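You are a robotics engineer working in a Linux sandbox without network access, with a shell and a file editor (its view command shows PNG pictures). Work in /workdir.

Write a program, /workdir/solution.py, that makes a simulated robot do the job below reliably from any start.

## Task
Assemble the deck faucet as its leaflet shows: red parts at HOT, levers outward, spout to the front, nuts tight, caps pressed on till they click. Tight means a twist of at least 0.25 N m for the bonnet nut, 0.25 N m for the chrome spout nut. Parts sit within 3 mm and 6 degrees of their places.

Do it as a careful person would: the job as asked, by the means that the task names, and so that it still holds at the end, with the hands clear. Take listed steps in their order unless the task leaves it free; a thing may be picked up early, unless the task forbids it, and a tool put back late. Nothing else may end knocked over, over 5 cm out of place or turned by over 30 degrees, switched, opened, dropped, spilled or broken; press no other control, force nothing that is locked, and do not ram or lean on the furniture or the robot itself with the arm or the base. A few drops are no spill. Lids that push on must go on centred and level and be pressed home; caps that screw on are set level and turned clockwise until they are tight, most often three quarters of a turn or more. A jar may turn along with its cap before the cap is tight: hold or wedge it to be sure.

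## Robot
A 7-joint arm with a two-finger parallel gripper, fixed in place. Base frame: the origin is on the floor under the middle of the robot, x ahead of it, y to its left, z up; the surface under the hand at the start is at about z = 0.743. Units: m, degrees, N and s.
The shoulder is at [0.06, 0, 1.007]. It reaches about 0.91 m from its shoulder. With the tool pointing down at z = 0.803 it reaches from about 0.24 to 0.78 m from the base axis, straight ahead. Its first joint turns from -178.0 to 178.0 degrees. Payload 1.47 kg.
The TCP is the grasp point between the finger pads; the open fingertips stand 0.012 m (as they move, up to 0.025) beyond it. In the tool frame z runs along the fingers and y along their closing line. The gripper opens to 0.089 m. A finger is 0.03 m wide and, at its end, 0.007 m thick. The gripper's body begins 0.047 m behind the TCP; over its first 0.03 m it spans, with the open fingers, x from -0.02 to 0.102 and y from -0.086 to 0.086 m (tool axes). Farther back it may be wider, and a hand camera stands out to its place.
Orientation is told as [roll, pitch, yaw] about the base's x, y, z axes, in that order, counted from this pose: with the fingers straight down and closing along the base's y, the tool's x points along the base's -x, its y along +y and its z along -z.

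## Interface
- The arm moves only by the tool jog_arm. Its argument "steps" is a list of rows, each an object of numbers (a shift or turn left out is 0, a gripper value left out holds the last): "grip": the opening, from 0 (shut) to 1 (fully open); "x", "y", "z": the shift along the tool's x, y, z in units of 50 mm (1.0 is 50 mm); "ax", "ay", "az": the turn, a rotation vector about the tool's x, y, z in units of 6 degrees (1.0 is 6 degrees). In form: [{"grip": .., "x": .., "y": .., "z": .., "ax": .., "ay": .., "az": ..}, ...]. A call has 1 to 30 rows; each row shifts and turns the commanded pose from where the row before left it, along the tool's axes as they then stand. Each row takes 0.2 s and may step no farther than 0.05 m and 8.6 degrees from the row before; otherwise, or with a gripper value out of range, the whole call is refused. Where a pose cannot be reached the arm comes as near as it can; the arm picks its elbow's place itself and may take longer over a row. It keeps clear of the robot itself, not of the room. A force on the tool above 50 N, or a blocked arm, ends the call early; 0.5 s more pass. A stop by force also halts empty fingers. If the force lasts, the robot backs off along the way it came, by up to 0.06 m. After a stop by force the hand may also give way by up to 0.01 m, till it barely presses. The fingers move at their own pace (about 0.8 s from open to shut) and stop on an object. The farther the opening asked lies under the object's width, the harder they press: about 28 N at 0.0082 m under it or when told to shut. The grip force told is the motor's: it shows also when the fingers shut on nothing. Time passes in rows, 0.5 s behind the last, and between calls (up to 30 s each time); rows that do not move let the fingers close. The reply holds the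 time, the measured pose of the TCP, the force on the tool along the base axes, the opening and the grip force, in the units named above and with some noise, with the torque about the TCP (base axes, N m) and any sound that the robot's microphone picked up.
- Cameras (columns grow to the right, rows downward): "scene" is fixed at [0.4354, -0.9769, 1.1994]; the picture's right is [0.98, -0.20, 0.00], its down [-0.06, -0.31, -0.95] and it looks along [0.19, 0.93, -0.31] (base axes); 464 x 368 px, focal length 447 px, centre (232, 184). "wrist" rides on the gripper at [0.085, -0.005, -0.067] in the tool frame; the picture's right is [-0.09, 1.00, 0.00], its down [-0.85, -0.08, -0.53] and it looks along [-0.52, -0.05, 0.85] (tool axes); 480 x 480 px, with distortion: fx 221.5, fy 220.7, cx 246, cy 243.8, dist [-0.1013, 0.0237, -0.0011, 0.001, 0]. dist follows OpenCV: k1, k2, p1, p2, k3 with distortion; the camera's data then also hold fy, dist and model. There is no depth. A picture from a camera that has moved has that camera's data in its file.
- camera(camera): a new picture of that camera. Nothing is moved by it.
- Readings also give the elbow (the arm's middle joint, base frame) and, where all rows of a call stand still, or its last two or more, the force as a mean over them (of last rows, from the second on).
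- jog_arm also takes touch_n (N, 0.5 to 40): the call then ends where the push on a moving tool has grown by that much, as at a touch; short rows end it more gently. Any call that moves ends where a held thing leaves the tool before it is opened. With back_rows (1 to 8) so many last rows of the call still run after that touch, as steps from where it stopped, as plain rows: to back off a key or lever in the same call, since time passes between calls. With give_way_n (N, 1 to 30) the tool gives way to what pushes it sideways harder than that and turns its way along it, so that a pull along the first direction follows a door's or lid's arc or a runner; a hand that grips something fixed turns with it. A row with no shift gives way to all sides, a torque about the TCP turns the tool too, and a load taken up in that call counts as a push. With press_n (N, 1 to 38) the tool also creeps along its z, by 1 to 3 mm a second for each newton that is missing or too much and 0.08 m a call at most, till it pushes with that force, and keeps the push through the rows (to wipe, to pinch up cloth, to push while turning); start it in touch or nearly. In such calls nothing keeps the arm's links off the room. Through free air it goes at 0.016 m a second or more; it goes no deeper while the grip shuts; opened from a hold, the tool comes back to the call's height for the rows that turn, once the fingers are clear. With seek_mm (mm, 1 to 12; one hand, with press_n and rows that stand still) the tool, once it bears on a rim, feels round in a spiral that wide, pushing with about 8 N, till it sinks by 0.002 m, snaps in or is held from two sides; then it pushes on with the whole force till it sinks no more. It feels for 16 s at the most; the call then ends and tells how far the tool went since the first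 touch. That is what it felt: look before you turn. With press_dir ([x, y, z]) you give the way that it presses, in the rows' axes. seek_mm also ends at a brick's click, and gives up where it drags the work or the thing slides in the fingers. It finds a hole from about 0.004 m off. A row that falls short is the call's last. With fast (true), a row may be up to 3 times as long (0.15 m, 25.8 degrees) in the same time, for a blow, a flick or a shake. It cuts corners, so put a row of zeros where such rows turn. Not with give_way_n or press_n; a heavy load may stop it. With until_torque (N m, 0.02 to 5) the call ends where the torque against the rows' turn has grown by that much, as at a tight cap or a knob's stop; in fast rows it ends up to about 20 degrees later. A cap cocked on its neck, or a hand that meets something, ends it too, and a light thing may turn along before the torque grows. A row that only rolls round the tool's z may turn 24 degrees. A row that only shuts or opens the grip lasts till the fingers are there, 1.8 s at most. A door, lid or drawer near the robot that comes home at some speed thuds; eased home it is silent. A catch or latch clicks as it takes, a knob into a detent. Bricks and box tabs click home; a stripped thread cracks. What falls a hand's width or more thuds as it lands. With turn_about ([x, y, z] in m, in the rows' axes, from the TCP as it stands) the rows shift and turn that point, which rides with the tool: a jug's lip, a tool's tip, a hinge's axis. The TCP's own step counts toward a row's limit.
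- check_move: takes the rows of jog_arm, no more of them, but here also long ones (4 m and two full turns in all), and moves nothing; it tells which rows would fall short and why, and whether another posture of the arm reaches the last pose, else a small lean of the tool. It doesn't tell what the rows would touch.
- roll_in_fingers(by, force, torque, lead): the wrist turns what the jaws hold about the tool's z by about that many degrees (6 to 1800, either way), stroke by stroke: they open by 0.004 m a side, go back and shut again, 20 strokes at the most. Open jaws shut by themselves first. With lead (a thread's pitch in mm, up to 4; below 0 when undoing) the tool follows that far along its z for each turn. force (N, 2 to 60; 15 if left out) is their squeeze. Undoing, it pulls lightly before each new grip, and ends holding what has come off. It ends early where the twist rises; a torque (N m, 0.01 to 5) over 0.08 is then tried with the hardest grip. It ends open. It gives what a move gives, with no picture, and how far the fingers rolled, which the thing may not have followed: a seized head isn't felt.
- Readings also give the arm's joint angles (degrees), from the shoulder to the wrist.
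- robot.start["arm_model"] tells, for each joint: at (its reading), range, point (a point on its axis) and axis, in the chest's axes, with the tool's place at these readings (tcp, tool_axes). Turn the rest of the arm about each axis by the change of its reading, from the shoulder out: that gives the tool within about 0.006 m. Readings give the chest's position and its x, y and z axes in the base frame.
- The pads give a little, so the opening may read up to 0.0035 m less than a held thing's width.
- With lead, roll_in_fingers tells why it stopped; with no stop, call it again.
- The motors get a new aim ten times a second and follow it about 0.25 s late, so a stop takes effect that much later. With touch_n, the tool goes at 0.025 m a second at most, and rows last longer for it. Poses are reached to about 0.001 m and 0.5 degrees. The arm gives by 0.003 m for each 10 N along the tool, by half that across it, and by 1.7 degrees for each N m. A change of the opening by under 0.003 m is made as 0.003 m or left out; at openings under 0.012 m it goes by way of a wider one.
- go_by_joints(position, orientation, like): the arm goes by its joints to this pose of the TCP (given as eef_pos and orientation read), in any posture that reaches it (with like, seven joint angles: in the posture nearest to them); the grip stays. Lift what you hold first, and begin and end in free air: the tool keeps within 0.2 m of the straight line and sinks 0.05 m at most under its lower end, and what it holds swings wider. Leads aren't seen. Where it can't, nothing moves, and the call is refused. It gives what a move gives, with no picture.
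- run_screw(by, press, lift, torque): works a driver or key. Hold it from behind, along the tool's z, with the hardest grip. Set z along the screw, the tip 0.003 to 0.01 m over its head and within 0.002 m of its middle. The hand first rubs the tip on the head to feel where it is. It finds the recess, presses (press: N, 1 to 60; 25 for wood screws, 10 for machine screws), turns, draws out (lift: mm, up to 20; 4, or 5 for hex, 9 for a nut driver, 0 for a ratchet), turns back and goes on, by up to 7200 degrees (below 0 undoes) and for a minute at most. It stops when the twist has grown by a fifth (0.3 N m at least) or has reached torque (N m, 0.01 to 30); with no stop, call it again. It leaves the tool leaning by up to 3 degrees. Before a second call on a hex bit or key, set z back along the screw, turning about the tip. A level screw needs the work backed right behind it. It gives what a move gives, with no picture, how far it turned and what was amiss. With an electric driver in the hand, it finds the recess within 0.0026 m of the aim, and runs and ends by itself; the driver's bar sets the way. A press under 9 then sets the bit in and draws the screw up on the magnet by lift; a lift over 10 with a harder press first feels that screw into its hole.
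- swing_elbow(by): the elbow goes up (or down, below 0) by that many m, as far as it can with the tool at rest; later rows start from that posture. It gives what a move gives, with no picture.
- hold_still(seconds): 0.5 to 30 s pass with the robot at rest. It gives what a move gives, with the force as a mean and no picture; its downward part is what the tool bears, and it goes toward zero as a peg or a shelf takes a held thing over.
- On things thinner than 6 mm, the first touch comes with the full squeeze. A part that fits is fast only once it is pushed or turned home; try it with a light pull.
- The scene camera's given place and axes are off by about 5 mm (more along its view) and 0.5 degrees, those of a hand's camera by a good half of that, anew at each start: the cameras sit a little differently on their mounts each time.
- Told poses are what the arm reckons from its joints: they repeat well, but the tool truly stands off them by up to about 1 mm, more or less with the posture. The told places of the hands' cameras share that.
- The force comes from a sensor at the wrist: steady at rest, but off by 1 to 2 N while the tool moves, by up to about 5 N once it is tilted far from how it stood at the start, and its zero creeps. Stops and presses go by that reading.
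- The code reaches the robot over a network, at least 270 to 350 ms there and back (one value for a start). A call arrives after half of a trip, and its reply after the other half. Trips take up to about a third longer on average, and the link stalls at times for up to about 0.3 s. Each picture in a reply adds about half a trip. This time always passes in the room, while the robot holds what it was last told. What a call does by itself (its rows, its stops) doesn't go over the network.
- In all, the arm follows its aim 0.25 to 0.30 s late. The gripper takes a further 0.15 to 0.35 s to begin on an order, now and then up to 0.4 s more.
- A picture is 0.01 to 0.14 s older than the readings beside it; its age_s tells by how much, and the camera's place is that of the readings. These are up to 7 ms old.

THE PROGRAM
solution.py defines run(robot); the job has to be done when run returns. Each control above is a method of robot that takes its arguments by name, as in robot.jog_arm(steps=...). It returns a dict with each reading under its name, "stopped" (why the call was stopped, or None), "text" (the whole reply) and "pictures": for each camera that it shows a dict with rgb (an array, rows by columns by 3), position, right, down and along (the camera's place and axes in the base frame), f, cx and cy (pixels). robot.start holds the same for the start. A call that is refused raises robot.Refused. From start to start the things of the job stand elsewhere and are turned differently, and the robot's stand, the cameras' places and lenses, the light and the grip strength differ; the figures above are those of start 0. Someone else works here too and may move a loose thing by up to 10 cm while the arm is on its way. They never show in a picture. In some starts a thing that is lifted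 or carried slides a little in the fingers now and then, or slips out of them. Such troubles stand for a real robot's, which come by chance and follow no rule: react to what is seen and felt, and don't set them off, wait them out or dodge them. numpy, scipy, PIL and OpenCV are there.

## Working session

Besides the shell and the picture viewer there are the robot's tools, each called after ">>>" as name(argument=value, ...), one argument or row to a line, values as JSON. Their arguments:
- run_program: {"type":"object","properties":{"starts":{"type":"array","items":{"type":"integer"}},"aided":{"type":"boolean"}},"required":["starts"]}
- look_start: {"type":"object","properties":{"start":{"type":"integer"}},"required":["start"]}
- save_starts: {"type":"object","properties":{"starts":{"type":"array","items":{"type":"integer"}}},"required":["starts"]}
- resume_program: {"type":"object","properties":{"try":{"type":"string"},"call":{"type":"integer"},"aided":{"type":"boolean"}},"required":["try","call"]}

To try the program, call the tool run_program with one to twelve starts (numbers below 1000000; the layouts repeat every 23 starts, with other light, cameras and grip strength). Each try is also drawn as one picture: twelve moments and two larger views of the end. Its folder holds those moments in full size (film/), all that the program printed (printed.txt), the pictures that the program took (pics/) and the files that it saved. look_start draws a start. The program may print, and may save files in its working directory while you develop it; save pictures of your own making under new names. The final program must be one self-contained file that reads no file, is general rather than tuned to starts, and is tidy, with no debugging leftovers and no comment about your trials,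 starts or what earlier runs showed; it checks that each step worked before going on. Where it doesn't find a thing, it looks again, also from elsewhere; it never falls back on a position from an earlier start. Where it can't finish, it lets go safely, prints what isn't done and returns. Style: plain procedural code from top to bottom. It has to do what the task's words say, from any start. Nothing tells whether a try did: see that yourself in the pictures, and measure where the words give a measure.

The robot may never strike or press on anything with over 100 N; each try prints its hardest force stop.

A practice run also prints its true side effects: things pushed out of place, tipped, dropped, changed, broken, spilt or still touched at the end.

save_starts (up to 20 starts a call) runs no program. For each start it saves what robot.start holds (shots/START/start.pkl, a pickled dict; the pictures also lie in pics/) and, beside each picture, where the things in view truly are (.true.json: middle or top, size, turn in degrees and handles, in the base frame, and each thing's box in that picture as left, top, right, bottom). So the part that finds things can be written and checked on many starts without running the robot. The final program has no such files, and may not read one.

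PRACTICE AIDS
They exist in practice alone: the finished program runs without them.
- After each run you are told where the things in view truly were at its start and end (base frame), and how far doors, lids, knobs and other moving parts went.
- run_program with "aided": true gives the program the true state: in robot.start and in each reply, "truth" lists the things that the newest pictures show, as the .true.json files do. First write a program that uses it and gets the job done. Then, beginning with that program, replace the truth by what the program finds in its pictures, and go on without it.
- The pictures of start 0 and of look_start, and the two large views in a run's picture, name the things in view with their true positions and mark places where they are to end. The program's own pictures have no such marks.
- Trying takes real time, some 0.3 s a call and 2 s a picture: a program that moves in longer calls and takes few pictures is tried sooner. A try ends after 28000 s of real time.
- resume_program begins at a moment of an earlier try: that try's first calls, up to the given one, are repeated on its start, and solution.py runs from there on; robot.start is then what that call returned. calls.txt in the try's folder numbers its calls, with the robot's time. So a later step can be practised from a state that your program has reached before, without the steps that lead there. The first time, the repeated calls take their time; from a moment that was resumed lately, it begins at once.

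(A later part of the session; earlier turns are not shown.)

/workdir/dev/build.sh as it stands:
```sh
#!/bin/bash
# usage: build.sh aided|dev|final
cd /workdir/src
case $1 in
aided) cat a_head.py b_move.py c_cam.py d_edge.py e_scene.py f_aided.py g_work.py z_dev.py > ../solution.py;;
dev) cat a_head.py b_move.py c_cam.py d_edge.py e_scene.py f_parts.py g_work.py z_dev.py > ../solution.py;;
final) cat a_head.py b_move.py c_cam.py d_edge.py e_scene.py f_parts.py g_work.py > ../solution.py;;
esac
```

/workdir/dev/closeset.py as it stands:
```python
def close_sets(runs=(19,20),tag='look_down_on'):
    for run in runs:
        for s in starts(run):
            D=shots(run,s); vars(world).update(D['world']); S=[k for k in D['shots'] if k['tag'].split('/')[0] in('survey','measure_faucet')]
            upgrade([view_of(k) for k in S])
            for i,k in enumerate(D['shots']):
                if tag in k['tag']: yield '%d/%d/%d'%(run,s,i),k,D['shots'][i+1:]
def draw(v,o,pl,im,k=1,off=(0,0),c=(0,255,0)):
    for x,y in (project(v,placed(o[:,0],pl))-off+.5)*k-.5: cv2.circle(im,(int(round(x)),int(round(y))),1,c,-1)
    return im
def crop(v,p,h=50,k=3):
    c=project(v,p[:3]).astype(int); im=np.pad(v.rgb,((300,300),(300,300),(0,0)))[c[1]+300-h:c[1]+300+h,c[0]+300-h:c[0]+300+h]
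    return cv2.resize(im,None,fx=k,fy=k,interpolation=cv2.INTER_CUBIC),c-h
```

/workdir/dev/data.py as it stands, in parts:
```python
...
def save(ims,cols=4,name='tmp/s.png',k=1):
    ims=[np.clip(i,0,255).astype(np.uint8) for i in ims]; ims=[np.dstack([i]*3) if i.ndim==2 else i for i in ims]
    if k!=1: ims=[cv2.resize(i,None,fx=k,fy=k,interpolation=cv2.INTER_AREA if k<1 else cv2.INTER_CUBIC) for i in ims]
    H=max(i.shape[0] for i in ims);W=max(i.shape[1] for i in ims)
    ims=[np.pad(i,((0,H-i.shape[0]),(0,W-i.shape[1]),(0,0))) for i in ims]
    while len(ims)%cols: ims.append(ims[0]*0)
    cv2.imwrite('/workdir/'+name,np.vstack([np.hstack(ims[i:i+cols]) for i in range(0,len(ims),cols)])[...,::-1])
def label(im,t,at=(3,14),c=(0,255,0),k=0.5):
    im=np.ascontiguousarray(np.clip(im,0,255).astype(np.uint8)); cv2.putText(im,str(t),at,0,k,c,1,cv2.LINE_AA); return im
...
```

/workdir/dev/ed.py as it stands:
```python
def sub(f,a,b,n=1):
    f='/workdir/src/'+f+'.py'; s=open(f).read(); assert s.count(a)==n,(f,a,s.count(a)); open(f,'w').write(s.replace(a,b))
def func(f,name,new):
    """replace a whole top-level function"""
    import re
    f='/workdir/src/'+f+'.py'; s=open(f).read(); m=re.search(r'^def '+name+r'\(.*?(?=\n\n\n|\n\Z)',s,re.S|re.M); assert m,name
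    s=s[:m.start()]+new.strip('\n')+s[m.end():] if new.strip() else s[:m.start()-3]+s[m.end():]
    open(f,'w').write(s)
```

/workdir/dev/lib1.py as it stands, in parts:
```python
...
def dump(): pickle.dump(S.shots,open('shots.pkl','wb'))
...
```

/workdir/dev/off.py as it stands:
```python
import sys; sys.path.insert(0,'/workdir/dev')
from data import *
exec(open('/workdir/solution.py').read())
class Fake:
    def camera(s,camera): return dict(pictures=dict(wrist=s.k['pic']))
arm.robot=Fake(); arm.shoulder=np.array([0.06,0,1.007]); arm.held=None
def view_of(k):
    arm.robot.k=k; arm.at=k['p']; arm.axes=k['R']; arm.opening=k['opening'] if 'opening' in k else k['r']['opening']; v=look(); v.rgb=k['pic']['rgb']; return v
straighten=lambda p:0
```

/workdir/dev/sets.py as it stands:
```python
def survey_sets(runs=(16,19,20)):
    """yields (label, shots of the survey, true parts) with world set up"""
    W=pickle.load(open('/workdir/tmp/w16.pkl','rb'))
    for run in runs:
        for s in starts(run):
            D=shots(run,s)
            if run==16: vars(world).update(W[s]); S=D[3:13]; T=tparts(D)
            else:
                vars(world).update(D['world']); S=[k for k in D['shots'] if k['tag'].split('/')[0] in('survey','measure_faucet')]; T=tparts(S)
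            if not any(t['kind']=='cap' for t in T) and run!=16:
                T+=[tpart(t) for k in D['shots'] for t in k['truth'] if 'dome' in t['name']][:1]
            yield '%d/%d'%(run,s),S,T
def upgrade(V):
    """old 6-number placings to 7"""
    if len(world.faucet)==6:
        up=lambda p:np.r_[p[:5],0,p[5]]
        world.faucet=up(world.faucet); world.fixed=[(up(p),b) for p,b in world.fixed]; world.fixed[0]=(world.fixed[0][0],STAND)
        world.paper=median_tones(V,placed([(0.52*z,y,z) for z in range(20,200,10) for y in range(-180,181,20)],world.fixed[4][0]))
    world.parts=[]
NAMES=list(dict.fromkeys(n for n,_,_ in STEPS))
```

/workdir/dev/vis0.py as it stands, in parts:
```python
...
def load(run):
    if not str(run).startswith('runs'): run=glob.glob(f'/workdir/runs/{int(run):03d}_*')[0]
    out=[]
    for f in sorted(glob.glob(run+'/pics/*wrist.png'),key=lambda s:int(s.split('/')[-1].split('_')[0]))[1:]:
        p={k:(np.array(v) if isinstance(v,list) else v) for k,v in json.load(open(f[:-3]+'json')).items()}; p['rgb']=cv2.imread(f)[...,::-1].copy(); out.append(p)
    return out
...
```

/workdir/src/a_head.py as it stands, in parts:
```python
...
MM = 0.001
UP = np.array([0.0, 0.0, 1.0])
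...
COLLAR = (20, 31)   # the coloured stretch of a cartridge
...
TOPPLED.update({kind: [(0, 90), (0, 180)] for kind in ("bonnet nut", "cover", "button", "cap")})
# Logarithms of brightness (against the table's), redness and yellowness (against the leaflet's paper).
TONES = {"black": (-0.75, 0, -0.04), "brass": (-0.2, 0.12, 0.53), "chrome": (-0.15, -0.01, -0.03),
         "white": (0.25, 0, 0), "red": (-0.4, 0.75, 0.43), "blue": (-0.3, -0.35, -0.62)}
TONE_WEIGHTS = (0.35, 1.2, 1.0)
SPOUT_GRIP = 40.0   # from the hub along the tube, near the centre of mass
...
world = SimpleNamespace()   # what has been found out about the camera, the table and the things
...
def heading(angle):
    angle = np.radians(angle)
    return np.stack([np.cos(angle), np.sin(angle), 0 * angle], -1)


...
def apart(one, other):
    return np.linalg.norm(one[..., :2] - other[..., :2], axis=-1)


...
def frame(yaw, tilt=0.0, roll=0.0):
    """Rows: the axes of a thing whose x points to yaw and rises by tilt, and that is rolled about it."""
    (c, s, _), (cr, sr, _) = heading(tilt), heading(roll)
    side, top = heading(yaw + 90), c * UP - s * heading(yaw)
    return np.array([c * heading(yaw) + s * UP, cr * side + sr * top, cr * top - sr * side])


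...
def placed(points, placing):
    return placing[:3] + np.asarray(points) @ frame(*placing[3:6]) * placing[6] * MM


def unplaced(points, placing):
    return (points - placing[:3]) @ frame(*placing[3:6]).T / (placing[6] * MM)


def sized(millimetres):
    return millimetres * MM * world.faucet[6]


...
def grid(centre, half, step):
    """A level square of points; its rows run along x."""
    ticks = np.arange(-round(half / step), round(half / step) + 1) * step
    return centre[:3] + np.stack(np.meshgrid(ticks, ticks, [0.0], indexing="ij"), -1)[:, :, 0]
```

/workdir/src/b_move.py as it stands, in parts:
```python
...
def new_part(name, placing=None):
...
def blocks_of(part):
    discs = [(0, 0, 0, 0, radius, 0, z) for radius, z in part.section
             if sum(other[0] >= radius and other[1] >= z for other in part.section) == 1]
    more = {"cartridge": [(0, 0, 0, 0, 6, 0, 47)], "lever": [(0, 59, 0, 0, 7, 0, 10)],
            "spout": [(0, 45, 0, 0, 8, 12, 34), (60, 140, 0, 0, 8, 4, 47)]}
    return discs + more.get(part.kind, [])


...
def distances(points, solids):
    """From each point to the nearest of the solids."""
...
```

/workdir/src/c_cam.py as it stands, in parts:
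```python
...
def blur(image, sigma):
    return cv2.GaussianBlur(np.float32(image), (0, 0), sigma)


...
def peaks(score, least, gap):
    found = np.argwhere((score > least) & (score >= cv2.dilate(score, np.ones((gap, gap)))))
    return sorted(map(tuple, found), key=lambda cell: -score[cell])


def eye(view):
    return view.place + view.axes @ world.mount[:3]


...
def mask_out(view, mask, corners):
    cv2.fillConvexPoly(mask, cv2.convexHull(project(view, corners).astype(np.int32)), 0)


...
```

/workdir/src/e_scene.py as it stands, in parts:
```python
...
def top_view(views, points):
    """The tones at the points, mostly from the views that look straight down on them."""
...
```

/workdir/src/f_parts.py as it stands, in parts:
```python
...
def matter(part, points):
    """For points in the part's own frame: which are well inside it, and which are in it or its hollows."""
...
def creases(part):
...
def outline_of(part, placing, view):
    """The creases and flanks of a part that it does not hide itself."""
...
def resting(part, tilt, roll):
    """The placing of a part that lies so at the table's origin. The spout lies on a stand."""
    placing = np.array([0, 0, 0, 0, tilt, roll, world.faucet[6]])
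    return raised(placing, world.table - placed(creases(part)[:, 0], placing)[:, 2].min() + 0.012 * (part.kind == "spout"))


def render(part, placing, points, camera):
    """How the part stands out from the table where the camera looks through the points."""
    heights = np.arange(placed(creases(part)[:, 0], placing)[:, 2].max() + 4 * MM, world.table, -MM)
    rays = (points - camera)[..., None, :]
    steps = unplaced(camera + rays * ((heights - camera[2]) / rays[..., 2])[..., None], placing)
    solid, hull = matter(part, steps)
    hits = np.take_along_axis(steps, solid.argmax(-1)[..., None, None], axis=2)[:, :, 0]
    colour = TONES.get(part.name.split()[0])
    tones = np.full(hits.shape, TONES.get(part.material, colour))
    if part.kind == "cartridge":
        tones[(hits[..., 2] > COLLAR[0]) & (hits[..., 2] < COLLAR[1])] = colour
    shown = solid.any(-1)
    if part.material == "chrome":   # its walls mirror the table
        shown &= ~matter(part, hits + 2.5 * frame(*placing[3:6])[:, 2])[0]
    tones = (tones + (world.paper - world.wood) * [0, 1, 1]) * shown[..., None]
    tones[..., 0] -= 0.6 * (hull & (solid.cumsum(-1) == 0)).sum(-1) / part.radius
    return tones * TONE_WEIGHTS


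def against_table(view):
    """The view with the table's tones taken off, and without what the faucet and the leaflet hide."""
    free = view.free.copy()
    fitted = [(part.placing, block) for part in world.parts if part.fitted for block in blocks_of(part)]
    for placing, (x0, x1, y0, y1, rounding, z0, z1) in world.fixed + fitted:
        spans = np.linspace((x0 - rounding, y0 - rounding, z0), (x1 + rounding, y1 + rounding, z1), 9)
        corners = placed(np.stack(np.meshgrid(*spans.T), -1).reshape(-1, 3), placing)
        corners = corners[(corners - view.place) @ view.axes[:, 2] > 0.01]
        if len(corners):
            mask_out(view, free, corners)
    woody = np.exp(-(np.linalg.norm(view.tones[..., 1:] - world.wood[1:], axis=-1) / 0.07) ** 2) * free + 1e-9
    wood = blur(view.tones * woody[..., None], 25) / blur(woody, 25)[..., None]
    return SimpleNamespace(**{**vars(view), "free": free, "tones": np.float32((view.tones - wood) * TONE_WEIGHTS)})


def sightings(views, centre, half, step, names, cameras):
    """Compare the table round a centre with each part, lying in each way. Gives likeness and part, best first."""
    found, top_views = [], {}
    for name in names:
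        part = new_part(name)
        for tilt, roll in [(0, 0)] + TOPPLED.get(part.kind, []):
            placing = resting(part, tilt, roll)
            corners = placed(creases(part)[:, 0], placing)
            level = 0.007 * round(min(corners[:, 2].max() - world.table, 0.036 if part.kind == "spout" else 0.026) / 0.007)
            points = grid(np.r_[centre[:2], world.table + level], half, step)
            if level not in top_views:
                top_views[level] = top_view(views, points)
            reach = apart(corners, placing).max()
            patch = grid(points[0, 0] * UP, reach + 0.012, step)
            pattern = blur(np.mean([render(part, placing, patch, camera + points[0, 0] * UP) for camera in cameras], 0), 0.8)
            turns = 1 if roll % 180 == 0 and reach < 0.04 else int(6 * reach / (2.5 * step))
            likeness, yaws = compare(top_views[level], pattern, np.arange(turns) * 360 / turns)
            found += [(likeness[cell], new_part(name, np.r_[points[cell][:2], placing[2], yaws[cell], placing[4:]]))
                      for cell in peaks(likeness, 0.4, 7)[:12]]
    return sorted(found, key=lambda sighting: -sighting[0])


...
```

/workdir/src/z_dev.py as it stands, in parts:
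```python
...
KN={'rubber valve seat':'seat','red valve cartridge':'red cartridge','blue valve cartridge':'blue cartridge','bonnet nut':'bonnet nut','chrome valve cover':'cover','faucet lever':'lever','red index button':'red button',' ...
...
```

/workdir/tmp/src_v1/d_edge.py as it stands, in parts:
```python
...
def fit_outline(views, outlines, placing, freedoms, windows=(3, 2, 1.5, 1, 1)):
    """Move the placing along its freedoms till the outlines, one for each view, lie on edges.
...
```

```bash
cd /workdir && python3 - <<'E'
exec(open('dev/ed.py').read())
sub('a_head','''# Logarithms of brightness (against the table's), redness and yellowness (against the leaflet's paper).
TONES = {"black": (-0.75, 0, -0.04), "brass": (-0.2, 0.12, 0.53), "chrome": (-0.15, -0.01, -0.03),
         "white": (0.25, 0, 0), "red": (-0.4, 0.75, 0.43), "blue": (-0.3, -0.35, -0.62)}
TONE_WEIGHTS = (0.35, 1.2, 1.0)''','''# Logarithms of brightness, redness and yellowness, against the leaflet's paper.
TONES = {"black": (-0.85, -0.03, -0.08), "brass": (-0.28, 0.12, 0.54), "chrome": (-0.33, -0.02, -0.04),
         "white": (0.19, -0.02, -0.02), "red": (-0.64, 0.79, 0.44), "blue": (-0.47, -0.4, -0.67)}
TONE_WEIGHTS = (0.4, 1.2, 1.0)''')
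func('f_parts','render','''
def render(part, placing, points, camera):
    """How the part stands out from the table where the camera looks through the points."""
    heights = np.arange(placed(creases(part)[:, 0], placing)[:, 2].max() + 4 * MM, world.table, -MM)
    rays = (points - camera)[..., None, :]
    steps = unplaced(camera + rays * ((heights - camera[2]) / rays[..., 2])[..., None], placing)
    solid, hull = matter(part, steps)
    hits = np.take_along_axis(steps, solid.argmax(-1)[..., None, None], axis=2)[:, :, 0]
    colour = TONES.get(part.name.split()[0])
    tones = np.full(hits.shape, TONES.get(part.material, colour))
    if part.kind == "cartridge":
        tones[(hits[..., 2] > COLLAR[0]) & (hits[..., 2] < COLLAR[1])] = colour
    shown = solid.any(-1)
    if part.material == "chrome":   # its walls mirror the table
        shown &= ~matter(part, hits + 2.5 * frame(*placing[3:6])[:, 2])[0]
    tones = (tones + world.paper - world.wood) * shown[..., None]
    if part.kind != "spout":   # the deeper and narrower a hollow, the darker it is
        bore = part.radius / (1 if placing[5] else 2.2)
        tones[..., 0] -= 0.6 * ((hull & (solid.cumsum(-1) == 0)).sum(-1) / bore - 0.6).clip(0)
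    return tones * TONE_WEIGHTS
''')
func('f_parts','sightings','''
def sightings(views, centre, half, step, cameras, guesses):
    """Compare the table round a centre with parts that lie as guessed: name, tilt and roll."""
    found, top_views = [], {}
    for name, tilt, roll in guesses:
        part = new_part(name)
        placing = resting(part, tilt, roll)
        corners = placed(creases(part)[:, 0], placing)
        level = 0.007 * round(min(corners[:, 2].max() - world.table, 0.04 if part.kind == "spout" else 0.028) / 0.007)
        points = grid(np.r_[centre[:2], world.table + level], half, step)
        if level not in top_views:
            top_views[level] = top_view(views, points)
        reach = apart(corners, placing).max()
        patch = grid(points[0, 0] * UP, reach + 0.012, step)
        pattern = blur(np.mean([render(part, placing, patch, camera + world.table * UP) for camera in cameras], 0), 0.8)
        turns = 1 if roll % 180 == 0 and reach < 0.04 else int(6 * reach / (2.5 * step))
        likeness, gain, yaws = compare(top_views[level], pattern, np.arange(turns) * 360 / turns, round(0.007 / step))
        for cell in peaks(likeness, 0.4, 7)[:8]:
            found.append(new_part(name, np.r_[points[cell][:2], placing[2], yaws[cell], placing[4:]]))
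            found[-1].likeness, found[-1].gain = likeness[cell], gain[cell] * (step / MM) ** 2
    return found
''')
func('f_parts','compare','''
def compare(picture, pattern, yaws, margin):
    """For each cell: how like the pattern the picture is (1 at best), how much of it that explains, at which yaw."""
    support = np.float32(cv2.dilate(np.uint8(np.linalg.norm(pattern, axis=-1) > 0.04),
                                    cv2.getStructuringElement(cv2.MORPH_ELLIPSE, (2 * margin + 1,) * 2)))
    power = (picture ** 2).sum(-1)
    best = np.zeros((3, *power.shape), np.float32)
    for yaw in yaws:
        turn = cv2.getRotationMatrix2D((len(pattern) // 2,) * 2, yaw, 1)
        turned, area = (cv2.warpAffine(image, turn, support.shape) for image in (pattern, support))
        shared = 2 * sum(cv2.filter2D(picture[..., k], -1, turned[..., k], borderType=cv2.BORDER_CONSTANT) for k in range(3))
        own = (turned ** 2).sum()
        likeness = shared / (cv2.filter2D(power, -1, area, borderType=cv2.BORDER_CONSTANT) + own)
        best = np.where(likeness > best[0], [likeness, shared - own, np.full_like(power, yaw)], best)
    return best
''')
E
dev/build.sh dev; cat > tmp/c.py <<'E'
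exec(open('dev/off.py').read()); exec(open('dev/sets.py').read())
cv2.setNumThreads(1)
cams=[0.42*UP]+[0.42*UP+0.17*heading(a) for a in range(0,360,90)]
out={}
for i,(lab,S,T) in enumerate(survey_sets()):
    if i%2!=int(sys.argv[1]): continue
    V=[view_of(k) for k in S]; upgrade(V); A=[against_table(v) for v in V]
    F=sightings(A,world.faucet,0.6,0.0025,cams,[(n,0,0) for n in NAMES])
    out[lab]=F,T,dict(vars(world))
pickle.dump(out,open('tmp/F%s.pkl'%sys.argv[1],'wb'))
E
export OMP_NUM_THREADS=1 OPENBLAS_NUM_THREADS=1; time (python3 tmp/c.py 0 & python3 tmp/c.py 1; wait)
cat > tmp/d.py <<'E'
exec(open('dev/off.py').read()); exec(open('dev/sets.py').read())
O={**pickle.load(open('tmp/F0.pkl','rb')),**pickle.load(open('tmp/F1.pkl','rb'))}
L={}
for lab,(F,T,W) in O.items():
    vars(world).update(W); keep=[]
    for p in sorted(F,key=lambda p:-p.gain*p.likeness**2):
        if all(distances(p.placing[None,:3],[(q.placing,(*b[:5],-50,99)) for b in blocks_of(q)])[0]>sized(p.radius)*.6 for q in keep): keep.append(p)
    msg=[]
    for t in T:
        c=[p for p in F if p.name==t['kind'] and apart(p.placing,t['at'])<.012]
        L.setdefault(t['kind'],[]).append(c[0].likeness if c else 0)
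        if not any(p is q for p in c for q in keep): msg.append('MISS %s %.2f'%(t['kind'],c[0].likeness if c else 0))
    for p in keep:
        t=min(T,key=lambda t:apart(t['at'],p.placing)); d=apart(t['at'],p.placing)
        if (d>.012 or t['kind']!=p.name) and p.likeness>.5: msg.append('%s %.2f>%s'%(p.name,p.likeness,t['kind'] if d<.04 else '(%d,%d)'%tuple(unplaced(p.placing[:3],world.faucet)[:2]/10)))
    print(lab,len(T),'; '.join(msg))
for n,l in L.items(): print(n,np.sort(l)[:5].round(2),np.median(l).round(2))
E
python3 tmp/d.py
```

```text
16/1 17 MISS blue cartridge 0.66; spout 0.71>(6,-61); spout 0.70>(-30,-71); spout 0.70>(-44,51); spout 0.70>(-66,32); cover 0.68>(35,45); cover 0.68>(43,29); cover 0.66>(46,49); cover 0.66>(54,30); lever 0.74>(3,-62); blue button 0.59>(9,66); cap 0.78>blue cartridge; blue button 0.62>(5,64); blue button 0.63>(12,66); cover 0.70>(35,27); seat 0.68>(9,51); ring 0.59>(37,73); ring 0.63>(-74,42); ring 0.61>(41,74); cap 0.79>(-6,54); blue cartridge 0.54>(37,-21); blue cartridge 0.53>(39,23); blue cartridge 0.53>(35,-21); bonnet nut 0.50>(68,-35); blue cartridge 0.56>(20,24); red cartridge 0.53>(65,-35)
16/3 16 MISS blue cartridge 0.69; spout 0.72>(-40,-13); red button 0.75>(-60,28); spout 0.71>(-40,-34); cover 0.60>(5,55); spout 0.71>(-49,-38); red cartridge 0.65>(-58,27); spout 0.71>(-46,-62); cap 0.96>(0,-24); cover 0.60>(-54,-2); cover 0.66>(-42,-6); cover 0.60>(-49,-5); spout nut 0.65>(16,55); ring 0.62>(44,-21); blue button 0.64>(10,57); ring 0.64>(-15,-57); ring 0.62>(-42,48); ring 0.62>(-53,47); seat 0.70>blue cartridge; cap 0.76>(0,52); bonnet nut 0.51>(59,-27); blue button 0.57>(-59,24); blue button 0.59>(33,-18)
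16/5 17 MISS blue cartridge 0.73; MISS ring 0.88; spout 0.72>(44,25); cap 0.85>(-11,-7); spout 0.72>(-52,-52); spout 0.77>ring; blue button 0.66>(7,59); blue button 0.73>(10,60); spout 0.71>(49,24); cover 0.65>(-45,-21); seat 0.77>blue cartridge; ring 0.61>(-20,-60); ring 0.62>(-45,52); ring 0.61>(-17,-60); ring 0.60>(36,-49); ring 0.61>(64,-49); cap 0.79>(-3,51); blue button 0.63>(4,59); blue cartridge 0.62>(20,21)
16/7 16 MISS blue cartridge 0.64; MISS spout 0.80; spout 0.73>(-44,-17); spout 0.79>(-11,-7); spout 0.73>(-43,-34); spout 0.73>(3,-59); cap 0.79>(7,59); cover 0.76>(35,44); cover 0.73>(41,32); cover 0.69>(42,27); cap 0.92>(-7,-18); cover 0.70>(47,29); lever 0.78>(15,58); lever 0.73>(35,24); blue cartridge 0.63>(-17,60); ring 0.65>(25,-61); ring 0.66>(36,55); cap 0.79>(-3,57); ring 0.65>(-52,64); ring 0.63>(-45,-54); seat 0.74>blue cartridge; ring 0.63>(-59,-8); blue cartridge 0.54>(27,56); blue button 0.59>(-59,-2); blue button 0.59>(22,5)
16/9 17 MISS blue cartridge 0.78; spout 0.72>(68,-45); spout 0.71>(-44,-41); spout 0.71>(-45,-71); cover 0.66>(46,36); cover 0.68>(35,43); blue button 0.69>(12,64); cover 0.67>(41,27); spout 0.72>(-13,-12); blue button 0.64>(4,62); cover 0.67>(-45,32); lever 0.71>(0,-61); seat 0.72>(-11,-7); seat 0.80>blue cartridge; cap 0.84>(-4,49); ring 0.59>(-5,-62); ring 0.60>(-46,50); ring 0.60>(36,-51); ring 0.60>(-70,43); blue cartridge 0.59>(22,21); bonnet nut 0.59>(28,55); bonnet nut 0.54>(22,55); blue cartridge 0.66>(-18,57); bonnet nut 0.51>(-39,-2)
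16/11 16 MISS blue cartridge 0.59; MISS ring 0.82; MISS ring 0.84; spout 0.73>(-10,-59); cover 0.68>(41,46); cover 0.71>(40,27); cover 0.72>(34,44); cover 0.70>(56,32); spout 0.71>(-43,-48); cap 0.91>(-4,-18); cover 0.68>(41,41); spout 0.71>(-56,55); cap 0.86>(-4,52); lever 0.74>(21,59); cover 0.72>(34,25); blue button 0.66>(7,59); seat 0.79>blue cartridge; lever 0.69>(-36,-60); spout nut 0.89>ring; spout nut 0.87>ring; ring 0.61>(35,59); ring 0.59>(60,-55); ring 0.61>(42,60); ring 0.60>(-60,55); blue cartridge 0.55>(20,21); blue button 0.53>(-58,-1); blue button 0.57>(11,54); blue button 0.53>(-45,-29); blue button 0.54>(27,60)
19/2 17 MISS blue cartridge 0.76; spout 0.81>(10,-55); cover 0.74>(-49,-3); spout 0.80>(-6,-54); spout 0.79>ring; cover 0.69>(39,47); cover 0.68>(46,46); cap 0.82>(-4,46); lever 0.77>(32,-33); red button 0.68>(-46,28); red button 0.62>(-47,26); red button 0.66>(-46,24); seat 0.72>(6,54); red cartridge 0.57>(-44,23); red cartridge 0.58>(-44,28); ring 0.65>(-41,16); seat 0.71>blue cartridge; ring 0.63>(15,-56); cover 0.68>(-40,-34); ring 0.65>(-55,-11); ring 0.61>(46,-39); blue cartridge 0.52>(3,54); red cartridge 0.56>(-52,1); blue button 0.58>(54,0); blue button 0.57>(54,-3)
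19/6 17 spout 0.73>(53,-23); cap 0.77>(7,58); cover 0.70>(53,27); cover 0.69>(46,29); cover 0.70>(-44,-32); cover 0.71>(39,32); cover 0.75>(34,26); lever 0.74>(60,27); spout 0.70>(-43,-36); spout 0.73>(-56,-46); cap 0.80>(-2,57); blue cartridge 0.60>(-16,56); ring 0.66>(-68,-42); ring 0.64>(-62,-17); ring 0.66>(-64,-25); bonnet nut 0.60>(-12,56); ring 0.64>(-63,-21)
20/14 17 MISS blue cartridge 0.59; blue button 0.66>(7,83); blue button 0.66>(10,85); blue button 0.60>(13,70); spout 0.70>(-53,-33); spout 0.70>(-63,-19); blue button 0.60>(12,65); blue button 0.67>(13,83); cover 0.69>(36,29); blue button 0.60>(14,75); spout 0.69>(-68,-12); cover 0.66>(44,31); cap 0.87>(-5,60); cover 0.67>(-55,37); ring 0.63>(48,-42); cover 0.66>(37,35); red cartridge 0.75>(-1,71); seat 0.68>blue cartridge; lever 0.71>(22,16); ring 0.63>(16,-65); ring 0.62>(-30,-65); blue cartridge 0.58>(-19,63); ring 0.63>(-24,-73); ring 0.64>(38,-49); spout nut 0.69>(-48,42); bonnet nut 0.55>(-9,70); red cartridge 0.64>(-6,72)
20/16 17 MISS red cartridge 0.86; MISS blue cartridge 0.75; blue button 0.72>(10,59); spout 0.72>(13,-56); cover 0.65>(-57,-3); blue button 0.67>(6,59); red button 0.89>red cartridge; spout 0.72>(-42,-38); spout 0.73>(-12,-9); spout 0.73>(-42,-53); lever 0.72>(35,26); spout 0.72>(-33,-58); cover 0.66>(-56,31); seat 0.77>blue cartridge; lever 0.76>(0,-58); cap 0.84>(-4,57); red button 0.67>(-62,30); cover 0.67>(19,57); ring 0.63>(-18,-60); spout nut 0.70>(-34,-62); ring 0.62>(-22,-60); ring 0.62>(-64,47); ring 0.61>(-30,-60); blue cartridge 0.58>(-18,55); lever 0.71>(42,-22); ring 0.61>(-62,36); bonnet nut 0.58>(61,-28); blue cartridge 0.63>(19,21); bonnet nut 0.51>(21,53); blue cartridge 0.56>(19,-18); red cartridge 0.57>(62,-33); blue button 0.60>(55,-34)
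20/18 17 MISS blue cartridge 0.60; MISS lever 0.00; MISS ring 0.82; MISS ring 0.74; spout 0.83>(25,-61); cover 0.67>(36,32); cover 0.67>(36,27); cap 0.82>blue cartridge; cap 0.78>lever; lever 0.79>(15,-63); lever 0.83>(6,-64); spout nut 0.81>ring; cover 0.67>(-48,-56); spout 0.76>(-8,-63); spout nut 0.86>ring; blue cartridge 0.54>(-18,62); lever 0.76>(-67,-29); ring 0.64>(28,-64); ring 0.58>(-53,70); ring 0.58>(-48,69); seat 0.67>(10,53); blue cartridge 0.54>(21,-24); blue button 0.56>(45,42); blue button 0.56>(12,58)
20/20 17 MISS red cartridge 0.85; MISS blue cartridge 0.65; red button 0.86>red cartridge; spout 0.71>(-41,-43); spout 0.71>(-40,-60); blue button 0.68>(7,57); spout 0.73>(-12,-9); cover 0.72>(33,30); cover 0.68>(-50,32); cap 0.86>(-3,53); cover 0.66>(-43,33); seat 0.75>blue cartridge; blue button 0.69>(10,58); red button 0.70>(-60,28); ring 0.64>(-44,52); lever 0.70>(-52,52); ring 0.66>(-30,-59); ring 0.66>(-27,-59); ring 0.63>(-55,43); bonnet nut 0.59>(-12,55); blue button 0.54>(-57,0); blue button 0.56>(11,51); blue button 0.54>(46,-21)
16/2 16 MISS blue cartridge 0.75; MISS ring 0.92; spout 0.80>(8,-55); spout 0.79>(-6,-54); spout 0.75>(-37,-17); cover 0.72>(-49,-3); cap 0.95>(15,22); spout 0.79>ring; cover 0.70>(41,47); red cartridge 0.66>(-54,0); cover 0.68>(45,46); red button 0.67>(-47,22); cap 0.82>(-4,46); red button 0.68>(-47,27); seat 0.72>(6,54); ring 0.63>(18,-20); spout nut 0.71>(-56,-35); cover 0.68>(-39,27); cover 0.68>(-39,21); red cartridge 0.57>(-45,21); red cartridge 0.57>(-45,27); seat 0.73>blue cartridge; lever 0.73>(32,-33); ring 0.63>(15,-56); ring 0.65>(-56,-12); ring 0.62>(47,-39); blue cartridge 0.53>(3,54); blue button 0.59>(46,-14); blue button 0.59>(47,1)
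16/4 17 MISS blue cartridge 0.77; cover 0.67>(45,38); cover 0.68>(39,47); spout 0.73>(-10,-61); cap 0.85>(-5,52); seat 0.82>blue cartridge; lever 0.73>(-9,53); ring 0.62>(-48,-60); ring 0.61>(-47,62); ring 0.60>(37,-49); ring 0.63>(-62,-60); ring 0.60>(-62,-53); blue button 0.65>(41,-18); bonnet nut 0.55>(-4,61); blue cartridge 0.64>(19,27); blue button 0.68>(8,62); blue cartridge 0.61>(-19,62); bonnet nut 0.52>(37,-26); red cartridge 0.54>(61,-30); blue button 0.61>(37,-17)
16/6 16 MISS blue cartridge 0.80; spout 0.72>(-42,-15); cap 0.78>(7,58); spout 0.73>(-42,-38); cover 0.73>(48,27); cover 0.71>(37,26); cover 0.71>(42,27); spout 0.72>(-42,-49); cap 0.88>(5,-14); lever 0.74>(55,27); cover 0.70>(39,31); spout 0.72>(-55,-47); seat 0.77>blue cartridge; cap 0.80>(-3,57); seat 0.70>(3,59); blue cartridge 0.60>(-16,56); ring 0.63>(47,-52); ring 0.63>(-45,61); ring 0.65>(-64,-23); ring 0.64>(-63,-19); bonnet nut 0.61>(-12,56); ring 0.64>(-66,-43); blue cartridge 0.55>(17,21); blue button 0.59>(-60,-5)
16/8 16 cap 0.95>(-5,-22); cover 0.71>(45,36); cover 0.69>(41,45); blue button 0.71>(12,62); spout 0.78>(4,-57); spout 0.73>(-47,-68); cover 0.70>(52,36); spout 0.73>(-68,44); cover 0.72>(34,44); cover 0.71>(41,27); lever 0.73>(-1,-60); lever 0.77>(35,-40); spout 0.74>(-58,35); spout 0.74>(20,-55); ring 0.63>(20,10); lever 0.71>(35,29); seat 0.70>(53,39); blue cartridge 0.59>(-14,57); cover 0.71>(34,25); ring 0.60>(36,66); ring 0.60>(49,54); blue button 0.61>(5,61); ring 0.61>(-46,51); ring 0.62>(42,67); ring 0.60>(45,64); red cartridge 0.61>(-6,59); blue button 0.55>(7,59); blue cartridge 0.56>(37,11); blue button 0.55>(-60,2)
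16/10 16 MISS blue cartridge 0.77; spout 0.72>(-40,-13); spout 0.72>(-40,-34); spout 0.71>(-40,-53); cover 0.71>(33,41); cover 0.65>(40,32); spout 0.72>(-54,-53); cap 0.92>(5,-12); cover 0.68>(55,27); spout 0.74>(-15,-55); cap 0.80>(7,55); ring 0.62>(-52,56); ring 0.63>(-42,56); seat 0.76>blue cartridge; cap 0.80>(0,52); blue button 0.62>(-54,26); blue cartridge 0.59>(20,21)
16/12 17 MISS blue cartridge 0.72; spout 0.74>(-41,-37); spout 0.73>(-54,-16); spout 0.74>(-40,40); blue button 0.67>(5,68); spout 0.74>(-39,-41); cover 0.68>(38,42); blue button 0.64>(4,65); cover 0.66>(-58,-9); cover 0.68>(32,41); blue button 0.62>(9,67); cover 0.65>(-43,-19); blue button 0.60>(10,58); blue button 0.66>(8,70); blue button 0.63>(12,64); ring 0.64>(19,13); seat 0.76>blue cartridge; cover 0.66>(33,17); ring 0.64>(45,-36); ring 0.65>(11,-57); ring 0.63>(34,-34); ring 0.63>(-29,-58); ring 0.65>(34,-43); cap 0.80>(-5,48); red cartridge 0.63>(-2,56); blue cartridge 0.59>(-18,54)
19/5 17 MISS blue cartridge 0.73; MISS ring 0.86; spout 0.71>(55,23); cap 0.83>(-11,-7); blue button 0.72>(11,60); blue button 0.68>(6,59); spout 0.72>(-50,-65); spout 0.70>(-53,-43); spout 0.79>ring; cover 0.71>(34,32); cover 0.68>(-59,35); cover 0.68>(34,26); cover 0.68>(43,28); lever 0.70>(1,-58); seat 0.76>blue cartridge; ring 0.61>(-19,-60); cap 0.83>(-3,51); ring 0.60>(-45,52); ring 0.60>(-62,50); ring 0.60>(-15,-60); blue button 0.67>(14,60); blue cartridge 0.61>(20,21); red cartridge 0.51>(62,-32)
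19/13 17 MISS red cartridge 0.92; MISS blue cartridge 0.67; red button 0.90>red cartridge; spout 0.67>(43,28); blue button 0.70>(7,57); spout 0.66>(31,22); spout 0.74>(-11,-9); cover 0.69>(34,42); lever 0.66>(48,28); lever 0.66>(34,24); cover 0.65>(39,31); ring 0.63>(-53,-58); seat 0.71>blue cartridge; ring 0.64>(-43,-42); ring 0.66>(-54,-46); ring 0.63>(-53,-51); ring 0.64>(-55,-7); ring 0.64>(-54,-38); blue button 0.62>(10,57); blue button 0.56>(-54,29); blue button 0.57>(-56,4); blue button 0.57>(-57,27); blue button 0.58>(-58,29); blue button 0.58>(11,51)
20/15 17 MISS blue cartridge 0.73; spout 0.80>(15,58); spout 0.74>(31,57); cover 0.70>(38,45); spout 0.75>(-6,-59); cover 0.71>(-45,30); cover 0.71>(35,25); spout 0.74>(-57,-52); spout 0.74>(-13,-59); seat 0.76>blue cartridge; cap 0.81>(-4,53); lever 0.71>(-51,67); spout nut 0.70>(7,-61); ring 0.59>(22,10); ring 0.58>(-63,-22); ring 0.57>(-65,-39); ring 0.57>(-62,-17); blue button 0.64>(7,60); blue button 0.58>(45,43); blue button 0.55>(11,54)
20/17 17 spout 0.78>(0,-55); spout 0.74>(-40,-39); spout 0.81>(-16,-54); cap 0.82>(6,55); lever 0.74>(6,-55); cap 0.83>(-3,54); cover 0.60>(-42,-18); cover 0.59>(-42,27); ring 0.61>(52,-44); cover 0.59>(10,49); blue cartridge 0.70>(-18,56); ring 0.63>(33,-45); ring 0.61>(-51,57); ring 0.63>(-43,56); ring 0.62>(-57,-51); blue button 0.65>(36,-18); bonnet nut 0.52>(33,-23); blue cartridge 0.50>(15,54); blue cartridge 0.53>(17,26); blue button 0.62>(32,-18)
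20/19 17 MISS spout 0.00; spout 0.75>(4,-55); spout 0.77>(-36,-55); spout 0.76>(-15,-55); cap 0.78>(-11,-7); cover 0.69>(54,30); cover 0.66>(54,24); cover 0.69>(34,25); cover 0.66>(-55,29); cap 0.79>(33,-19); cap 0.82>(0,49); blue button 0.71>(7,56); lever 0.70>(-42,-56); ring 0.63>(-55,-36); ring 0.67>(-54,-55); cover 0.68>spout; ring 0.63>(-55,-47); ring 0.64>(-55,-52); lever 0.69>(12,-55); bonnet nut 0.65>(21,51); bonnet nut 0.63>(24,51); blue cartridge 0.69>(-15,56); bonnet nut 0.62>(26,47); bonnet nut 0.59>(36,-25); blue button 0.65>(33,-29); red cartridge 0.51>(56,-27)
20/21 17 MISS seat 0.89; MISS blue cartridge 0.69; cap 0.84>(-11,-7); spout 0.68>(30,21); spout 0.76>seat; spout 0.68>(13,-58); spout 0.68>(-57,-13); blue button 0.63>(12,64); red button 0.67>(-65,30); cover 0.66>(37,32); cover 0.64>(45,29); cap 0.85>(-1,53); spout 0.70>(32,30); blue button 0.62>(4,61); seat 0.79>blue cartridge; ring 0.60>(-5,-61); ring 0.59>(36,-31); ring 0.60>(-41,-69); ring 0.64>(-44,-70); ring 0.58>(-45,-67); blue button 0.63>(16,64); blue cartridge 0.65>(22,19); lever 0.71>(34,45); bonnet nut 0.52>(29,55); bonnet nut 0.52>(2,-34); bonnet nut 0.51>(-39,-2); bonnet nut 0.54>(-12,57)
seat [0.87 0.88 0.88 0.89 0.89] 0.92
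red cartridge [0.79 0.82 0.82 0.82 0.82] 0.87
blue cartridge [0.59 0.59 0.6  0.64 0.65] 0.73
bonnet nut [0.7  0.71 0.72 0.73 0.74] 0.83
cover [0.8  0.8  0.8  0.81 0.81] 0.86
lever [0.   0.81 0.81 0.82 0.82] 0.88
red button [0.9  0.9  0.9  0.91 0.91] 0.95
blue button [0.93 0.93 0.94 0.94 0.94] 0.96
ring [0.74 0.8  0.82 0.82 0.82] 0.92
spout [0.   0.73 0.76 0.76 0.76] 0.81
spout nut [0.86 0.89 0.89 0.89 0.89] 0.91
cap [0.88 0.89 0.9  0.9  0.91] 0.92
real	1m35.628s
user	3m5.457s
sys	0m2.366s
```

```bash
cd /workdir && cat > tmp/e.py <<'E'
exec(open('dev/off.py').read()); exec(open('dev/sets.py').read()); exec(open('dev/closeset.py').read())
cv2.setNumThreads(1)
out=[]
for i,(lab,k,rest) in enumerate(close_sets()):
    if i%2!=int(sys.argv[1]) or lab in '19/6/40 19/6/42 19/6/44 19/6/46 19/13/22 20/19/85 20/21/81'.split(): continue
    v=view_of(k); c=np.r_[k['part'][1][:2],world.table]
    F=sightings([against_table(v)],c,0.07,0.0015,[eye(v)-c],[(n,0,0) for n in NAMES]); F=[p for p in F if apart(p.placing,c)<.03]
    for p in F:
        p.placing,p.q=fit_outline([v],[outline_of(p,p.placing,v)],p.placing,np.diag([.003,.003,0,5,0,0,0]),(2,1.5,1))
    out.append((lab,k['part'],F))
pickle.dump(out,open('tmp/C%s.pkl'%sys.argv[1],'wb'))
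E
cat > tmp/f.py <<'E'
exec(open('dev/off.py').read())
O=pickle.load(open('tmp/C0.pkl','rb'))+pickle.load(open('tmp/C1.pkl','rb'))
R={}
for lab,(n,pl),F in O:
    good=[p for p in F if p.name==n and apart(p.placing,pl)<.004]; bad=[p for p in F if p.name!=n and apart(p.placing,pl)<.02]
    if not good: print('none',lab,n); continue
    sc=lambda p:p.likeness+.5*p.q
    g=max(good,key=sc); b=max(bad,key=sc) if bad else None
    R.setdefault(n,[]).append((sc(g)-(sc(b) if b else 0),lab,g.likeness,g.q,b and '%s %.2f q%.2f g%.2f'%(b.name,b.likeness,b.q,b.gain/g.gain)))
for n,r in R.items():
    r.sort(); print(n,len(r),'like %.2f/%.2f q %.2f/%.2f'%(min(x[2] for x in r),np.median([x[2] for x in r]),min(x[3] for x in r),np.median([x[3] for x in r])),' | '.join('%.2f %s %.2f q%.2f vs %s'%x for x in r[:2]))
E
export OMP_NUM_THREADS=1 OPENBLAS_NUM_THREADS=1; time (python3 tmp/e.py 0 & python3 tmp/e.py 1; wait); python3 tmp/f.py
```

```text
none 19/5/69 blue cartridge
none 19/5/74 blue cartridge
none 19/5/84 blue cartridge
bonnet nut 24 like 0.77/0.87 q 0.59/0.70 0.69 20/19/43 0.80 q0.70 vs red cartridge 0.41 q0.09 g-0.15 | 0.70 20/16/13 0.86 q0.59 vs red cartridge 0.40 q0.11 g-0.69
spout nut 11 like 0.91/0.93 q 0.30/0.39 0.15 19/5/25 0.91 q0.34 vs ring 0.79 q0.30 g0.90 | 0.15 20/17/17 0.94 q0.42 vs ring 0.79 q0.40 g0.78
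lever 21 like 0.73/0.87 q 0.50/0.59 -0.12 20/18/38 0.77 q0.50 vs cap 0.77 q0.72 g0.81 | -0.08 20/17/25 0.78 q0.55 vs cap 0.72 q0.83 g0.65
blue button 10 like 0.97/0.98 q 0.49/0.60 0.45 20/17/27 0.97 q0.53 vs cap 0.68 q0.21 g0.63 | 0.48 19/2/37 0.99 q0.54 vs cap 0.63 q0.30 g0.54
seat 32 like 0.90/0.93 q 0.62/0.69 0.30 19/5/14 0.92 q0.62 vs cap 0.80 q0.25 g0.71 | 0.31 19/2/42 0.93 q0.63 vs cap 0.79 q0.28 g0.60
red cartridge 15 like 0.81/0.88 q 0.37/0.56 0.09 20/21/14 0.81 q0.37 vs red button 0.67 q0.46 g-1.24 | 0.20 20/20/36 0.86 q0.53 vs red button 0.77 q0.32 g0.44
cover 20 like 0.82/0.85 q 0.49/0.70 0.19 19/5/31 0.82 q0.60 vs blue button 0.53 q0.79 g-0.04 | 0.23 20/19/13 0.83 q0.67 vs blue button 0.52 q0.84 g-0.09
red button 9 like 0.95/0.97 q 0.50/0.66 0.34 20/17/26 0.95 q0.50 vs red cartridge 0.79 q0.15 g0.61 | 0.44 20/20/69 0.97 q0.63 vs red cartridge 0.78 q0.13 g0.57
ring 20 like 0.83/0.92 q 0.59/0.65 0.21 20/18/30 0.87 q0.63 vs spout nut 0.77 q0.42 g0.61 | 0.24 20/15/41 0.89 q0.61 vs spout nut 0.75 q0.42 g0.49
cap 7 like 0.93/0.94 q 0.66/0.80 0.44 20/21/32 0.93 q0.80 vs blue button 0.68 q0.43 g-0.36 | 0.44 19/5/23 0.93 q0.70 vs seat 0.71 q0.26 g0.59
blue cartridge 13 like 0.76/0.80 q 0.37/0.56 0.20 20/16/58 0.76 q0.37 vs cap 0.54 q0.41 g0.50 | 0.22 19/5/79 0.80 q0.56 vs cap 0.52 q0.70 g0.38
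spout 9 like 0.44/0.56 q 0.32/0.49 -0.20 19/2/108 0.44 q0.32 vs cover 0.66 q0.29 g0.04 | -0.16 20/19/94 0.57 q0.50 vs cover 0.75 q0.45 g6.68
real	4m51.023s
user	8m58.518s
sys	0m33.889s
```

```bash
cd /workdir && python3 - <<'E'
exec(open('dev/ed.py').read())
func('f_parts','render','''
def render(part, placing, points, camera):
    """How the part stands out from the table where the camera looks through the points."""
    heights = np.arange(placed(creases(part)[:, 0], placing)[:, 2].max() + 4 * MM, world.table, -MM)
    rays = (points - camera)[..., None, :]
    steps = unplaced(camera + rays * ((heights - camera[2]) / rays[..., 2])[..., None], placing)
    solid, hull = matter(part, steps)
    hits = np.take_along_axis(steps, solid.argmax(-1)[..., None, None], axis=2)[:, :, 0]
    colour = TONES.get(part.name.split()[0])
    tones = np.full(hits.shape, TONES.get(part.material, colour))
    if part.kind == "cartridge":
        tones[(hits[..., 2] > COLLAR[0]) & (hits[..., 2] < COLLAR[1])] = colour
    shown = solid.any(-1)
    if part.material == "chrome":   # its walls mirror the table
        shown &= ~matter(part, hits + 2.5 * frame(*placing[3:6])[:, 2])[0]
    tones = (tones + world.paper - world.wood) * shown[..., None]
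    if part.kind != "spout":   # the deeper and narrower a hollow, the darker it is
        depths = (hull & (solid.cumsum(-1) == 0)).sum(-1)
        bore = np.sqrt((depths > 3).sum() / np.pi + 1) * apart(points[0, 0], points[0, 1]) / MM
        tones[..., 0] -= 0.55 * (depths / bore - 0.5).clip(0, 3)
    return tones * TONE_WEIGHTS
''')
func('f_parts','against_table','''
def against_table(view):
    """The view with the table's tones taken off, and without what the faucet and the leaflet hide."""
    free = view.free.copy()
    fitted = [(part.placing, block) for part in world.fitted for block in blocks_of(part)]
    for placing, (x0, x1, y0, y1, rounding, z0, z1) in world.fixed + fitted:
        spans = np.linspace((x0 - rounding, y0 - rounding, z0), (x1 + rounding, y1 + rounding, z1), 9)
        corners = placed(np.stack(np.meshgrid(*spans.T), -1).reshape(-1, 3), placing)
        corners = corners[(corners - view.place) @ view.axes[:, 2] > 0.01]
        if len(corners):
            mask_out(view, free, corners)
    woody = np.exp(-(np.linalg.norm(view.tones[..., 1:] - world.wood[1:], axis=-1) / 0.07) ** 2) * free + 1e-9
    wood = blur(view.tones * woody[..., None], 25) / blur(woody, 25)[..., None]
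    tones = np.dstack([(view.tones - wood) * TONE_WEIGHTS, free])
    return SimpleNamespace(**{**vars(view), "free": free, "tones": np.float32(tones)})
'''.replace("    fitted = [(part.placing, block) for part in world.fitted for block in blocks_of(part)]\n","").replace(" + fitted:",":"))
func('f_parts','sightings','''
def sightings(views, centre, half, step, cameras, guesses):
    """Compare the table round a centre with parts that lie as guessed: name, tilt and roll."""
    found, pictures, rim = [], {}, round(0.1 / step)
    for name, tilt, roll in guesses:
        part = new_part(name)
        placing = resting(part, tilt, roll)
        corners = placed(creases(part)[:, 0], placing)
        level = 0.007 * round(min(corners[:, 2].max() - world.table, 0.04 if part.kind == "spout" else 0.028) / 0.007)
        points = grid(np.r_[centre[:2], world.table + level], half + rim * step, step)
        if level not in pictures:
            pictures[level] = top_view(views, points)
        reach = min(round((apart(corners, placing).max() + 0.012) / step), rim - 1)
        patch = grid(points[0, 0] * UP, reach * step, step)
        pattern = np.mean([render(part, placing, patch, camera + world.table * UP) for camera in cameras], 0)
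        turns = 2 * reach if roll % 180 or part.kind in ("lever", "spout") else 1
        window = slice(rim - reach, reach - rim)
        likeness, gain, yaws = compare(pictures[level][window, window], blur(pattern, 0.8), turns)
        for cell in peaks(likeness, 0.45, 7)[:60]:
            found.append(new_part(name, np.r_[points[rim:, rim:][cell][:2], placing[2], yaws[cell], placing[4:]]))
            found[-1].likeness, found[-1].gain = likeness[cell], gain[cell]
    return found
''')
func('f_parts','compare','''
def compare(picture, pattern, turns):
    """For each cell: how like the pattern the picture is (1 at best), how much of it that explains, at which yaw."""
    support = np.float32(cv2.dilate(np.uint8(np.linalg.norm(pattern, axis=-1) > 0.04),
                                    cv2.getStructuringElement(cv2.MORPH_ELLIPSE, (7, 7))))
    tones, seen = picture[..., :3].copy(), 0.25 + 0.75 * picture[..., 3]
    power, best = (tones ** 2).sum(-1), np.zeros((3, 1, 1), np.float32)
    for yaw in np.arange(turns) * 360 / turns:
        turn = cv2.getRotationMatrix2D((len(pattern) // 2,) * 2, yaw, 1)
        turned, area = (cv2.warpAffine(image, turn, support.shape) for image in (pattern, support))
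        shared, there, own = (cv2.matchTemplate(image, weights, cv2.TM_CCORR)
                              for image, weights in ((tones, turned), (power, area), (seen, (turned ** 2).sum(-1))))
        likeness = 2 * shared / (there + own)
        best = np.where(likeness > best[0], [likeness, 2 * shared - own, np.full_like(own, yaw)], best)
    return best
''')
E
dev/build.sh dev; sed -i 's/c,0.07,0.0015/c,0.024,0.002/; s#20/21/81#20/21/81 19/5/69 19/5/74 19/5/84#' tmp/e.py; sed -i 's/sc=lambda p:p.likeness+.5\*p.q/sc=lambda p:p.likeness+.5*p.q+.3*p.gain\/max(x.gain for x in F)/' tmp/f.py
export OMP_NUM_THREADS=1 OPENBLAS_NUM_THREADS=1; time (python3 tmp/e.py 0 & python3 tmp/e.py 1; wait); python3 tmp/f.py
```

```text
bonnet nut 24 like 0.77/0.85 q 0.59/0.70 1.06 20/21/62 0.83 q0.70 vs red cartridge 0.46 q0.05 g-0.20 | 1.09 20/16/13 0.86 q0.59 vs red cartridge 0.46 q0.09 g-0.44
spout nut 11 like 0.89/0.92 q 0.29/0.39 0.17 19/5/25 0.89 q0.31 vs ring 0.76 q0.30 g0.88 | 0.24 20/17/17 0.92 q0.41 vs ring 0.76 q0.40 g0.75
lever 21 like 0.82/0.87 q 0.49/0.59 0.02 20/15/37 0.82 q0.64 vs cap 0.80 q0.79 g0.75 | 0.06 20/18/38 0.84 q0.49 vs cap 0.78 q0.72 g0.64
blue button 10 like 0.97/0.98 q 0.49/0.58 0.55 20/17/27 0.97 q0.53 vs cap 0.68 q0.23 g0.63 | 0.61 20/16/37 0.98 q0.58 vs cap 0.66 q0.24 g0.58
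seat 32 like 0.84/0.89 q 0.62/0.69 0.28 19/5/14 0.86 q0.62 vs cap 0.81 q0.24 g0.83 | 0.35 20/15/33 0.88 q0.80 vs cap 0.80 q0.37 g0.79
red cartridge 15 like 0.81/0.88 q 0.37/0.55 0.37 20/16/55 0.86 q0.55 vs red button 0.76 q0.29 g0.50 | 0.38 20/20/36 0.88 q0.53 vs red button 0.77 q0.32 g0.43
cover 20 like 0.81/0.85 q 0.50/0.70 0.38 19/5/31 0.81 q0.60 vs cap 0.68 q0.26 g0.75 | 0.44 19/6/19 0.84 q0.77 vs cap 0.72 q0.26 g0.78
red button 9 like 0.96/0.96 q 0.50/0.66 0.41 20/17/26 0.96 q0.50 vs red cartridge 0.83 q0.14 g0.65 | 0.52 20/20/69 0.96 q0.64 vs red cartridge 0.81 q0.13 g0.62
ring 20 like 0.84/0.89 q 0.59/0.65 0.27 20/21/83 0.90 q0.69 vs spout nut 0.86 q0.33 g0.81 | 0.29 20/16/82 0.85 q0.62 vs spout nut 0.79 q0.33 g0.73
cap 7 like 0.92/0.94 q 0.67/0.81 0.58 19/5/23 0.93 q0.70 vs seat 0.68 q0.28 g0.61 | 0.58 20/14/28 0.95 q0.86 vs seat 0.76 q0.28 g0.69
blue cartridge 13 like 0.65/0.79 q 0.43/0.56 0.18 20/14/31 0.67 q0.51 vs seat 0.51 q0.60 g0.78 | 0.19 20/18/13 0.65 q0.55 vs seat 0.58 q0.42 g0.81
spout 9 like 0.75/0.81 q 0.44/0.48 0.21 20/19/94 0.82 q0.48 vs cover 0.78 q0.45 g0.49 | 0.28 19/2/108 0.75 q0.44 vs lever 0.67 q0.23 g0.67
real	1m12.833s
user	2m21.340s
sys	0m2.436s
```

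```bash
cd /workdir && rm -f tmp/s.png; cat > tmp/a.py <<'E'
exec(open('dev/off.py').read()); exec(open('dev/sets.py').read()); exec(open('dev/closeset.py').read())
ims=[]; n=0
for lab,k,rest in close_sets((20,),'reach/look_from'):
    n+=1
    if n%3!=1: continue
    v=view_of(k); c=np.r_[eye(v)[:2],world.table+.01]
    T=[t for t in k['truth'] if t['name'] in KN and apart(np.array(t['centre']),c)<.03]
    im,off=crop(v,c,65,1.2); ims.append(label(label(im,lab[3:],k=.45),'%s %d'%(KN[T[0]['name']][-6:],T[0]['tilt']) if T else '?',(3,150),k=.45))
save(ims,10); print(n)
E
python3 tmp/a.py
```

```text
172
```

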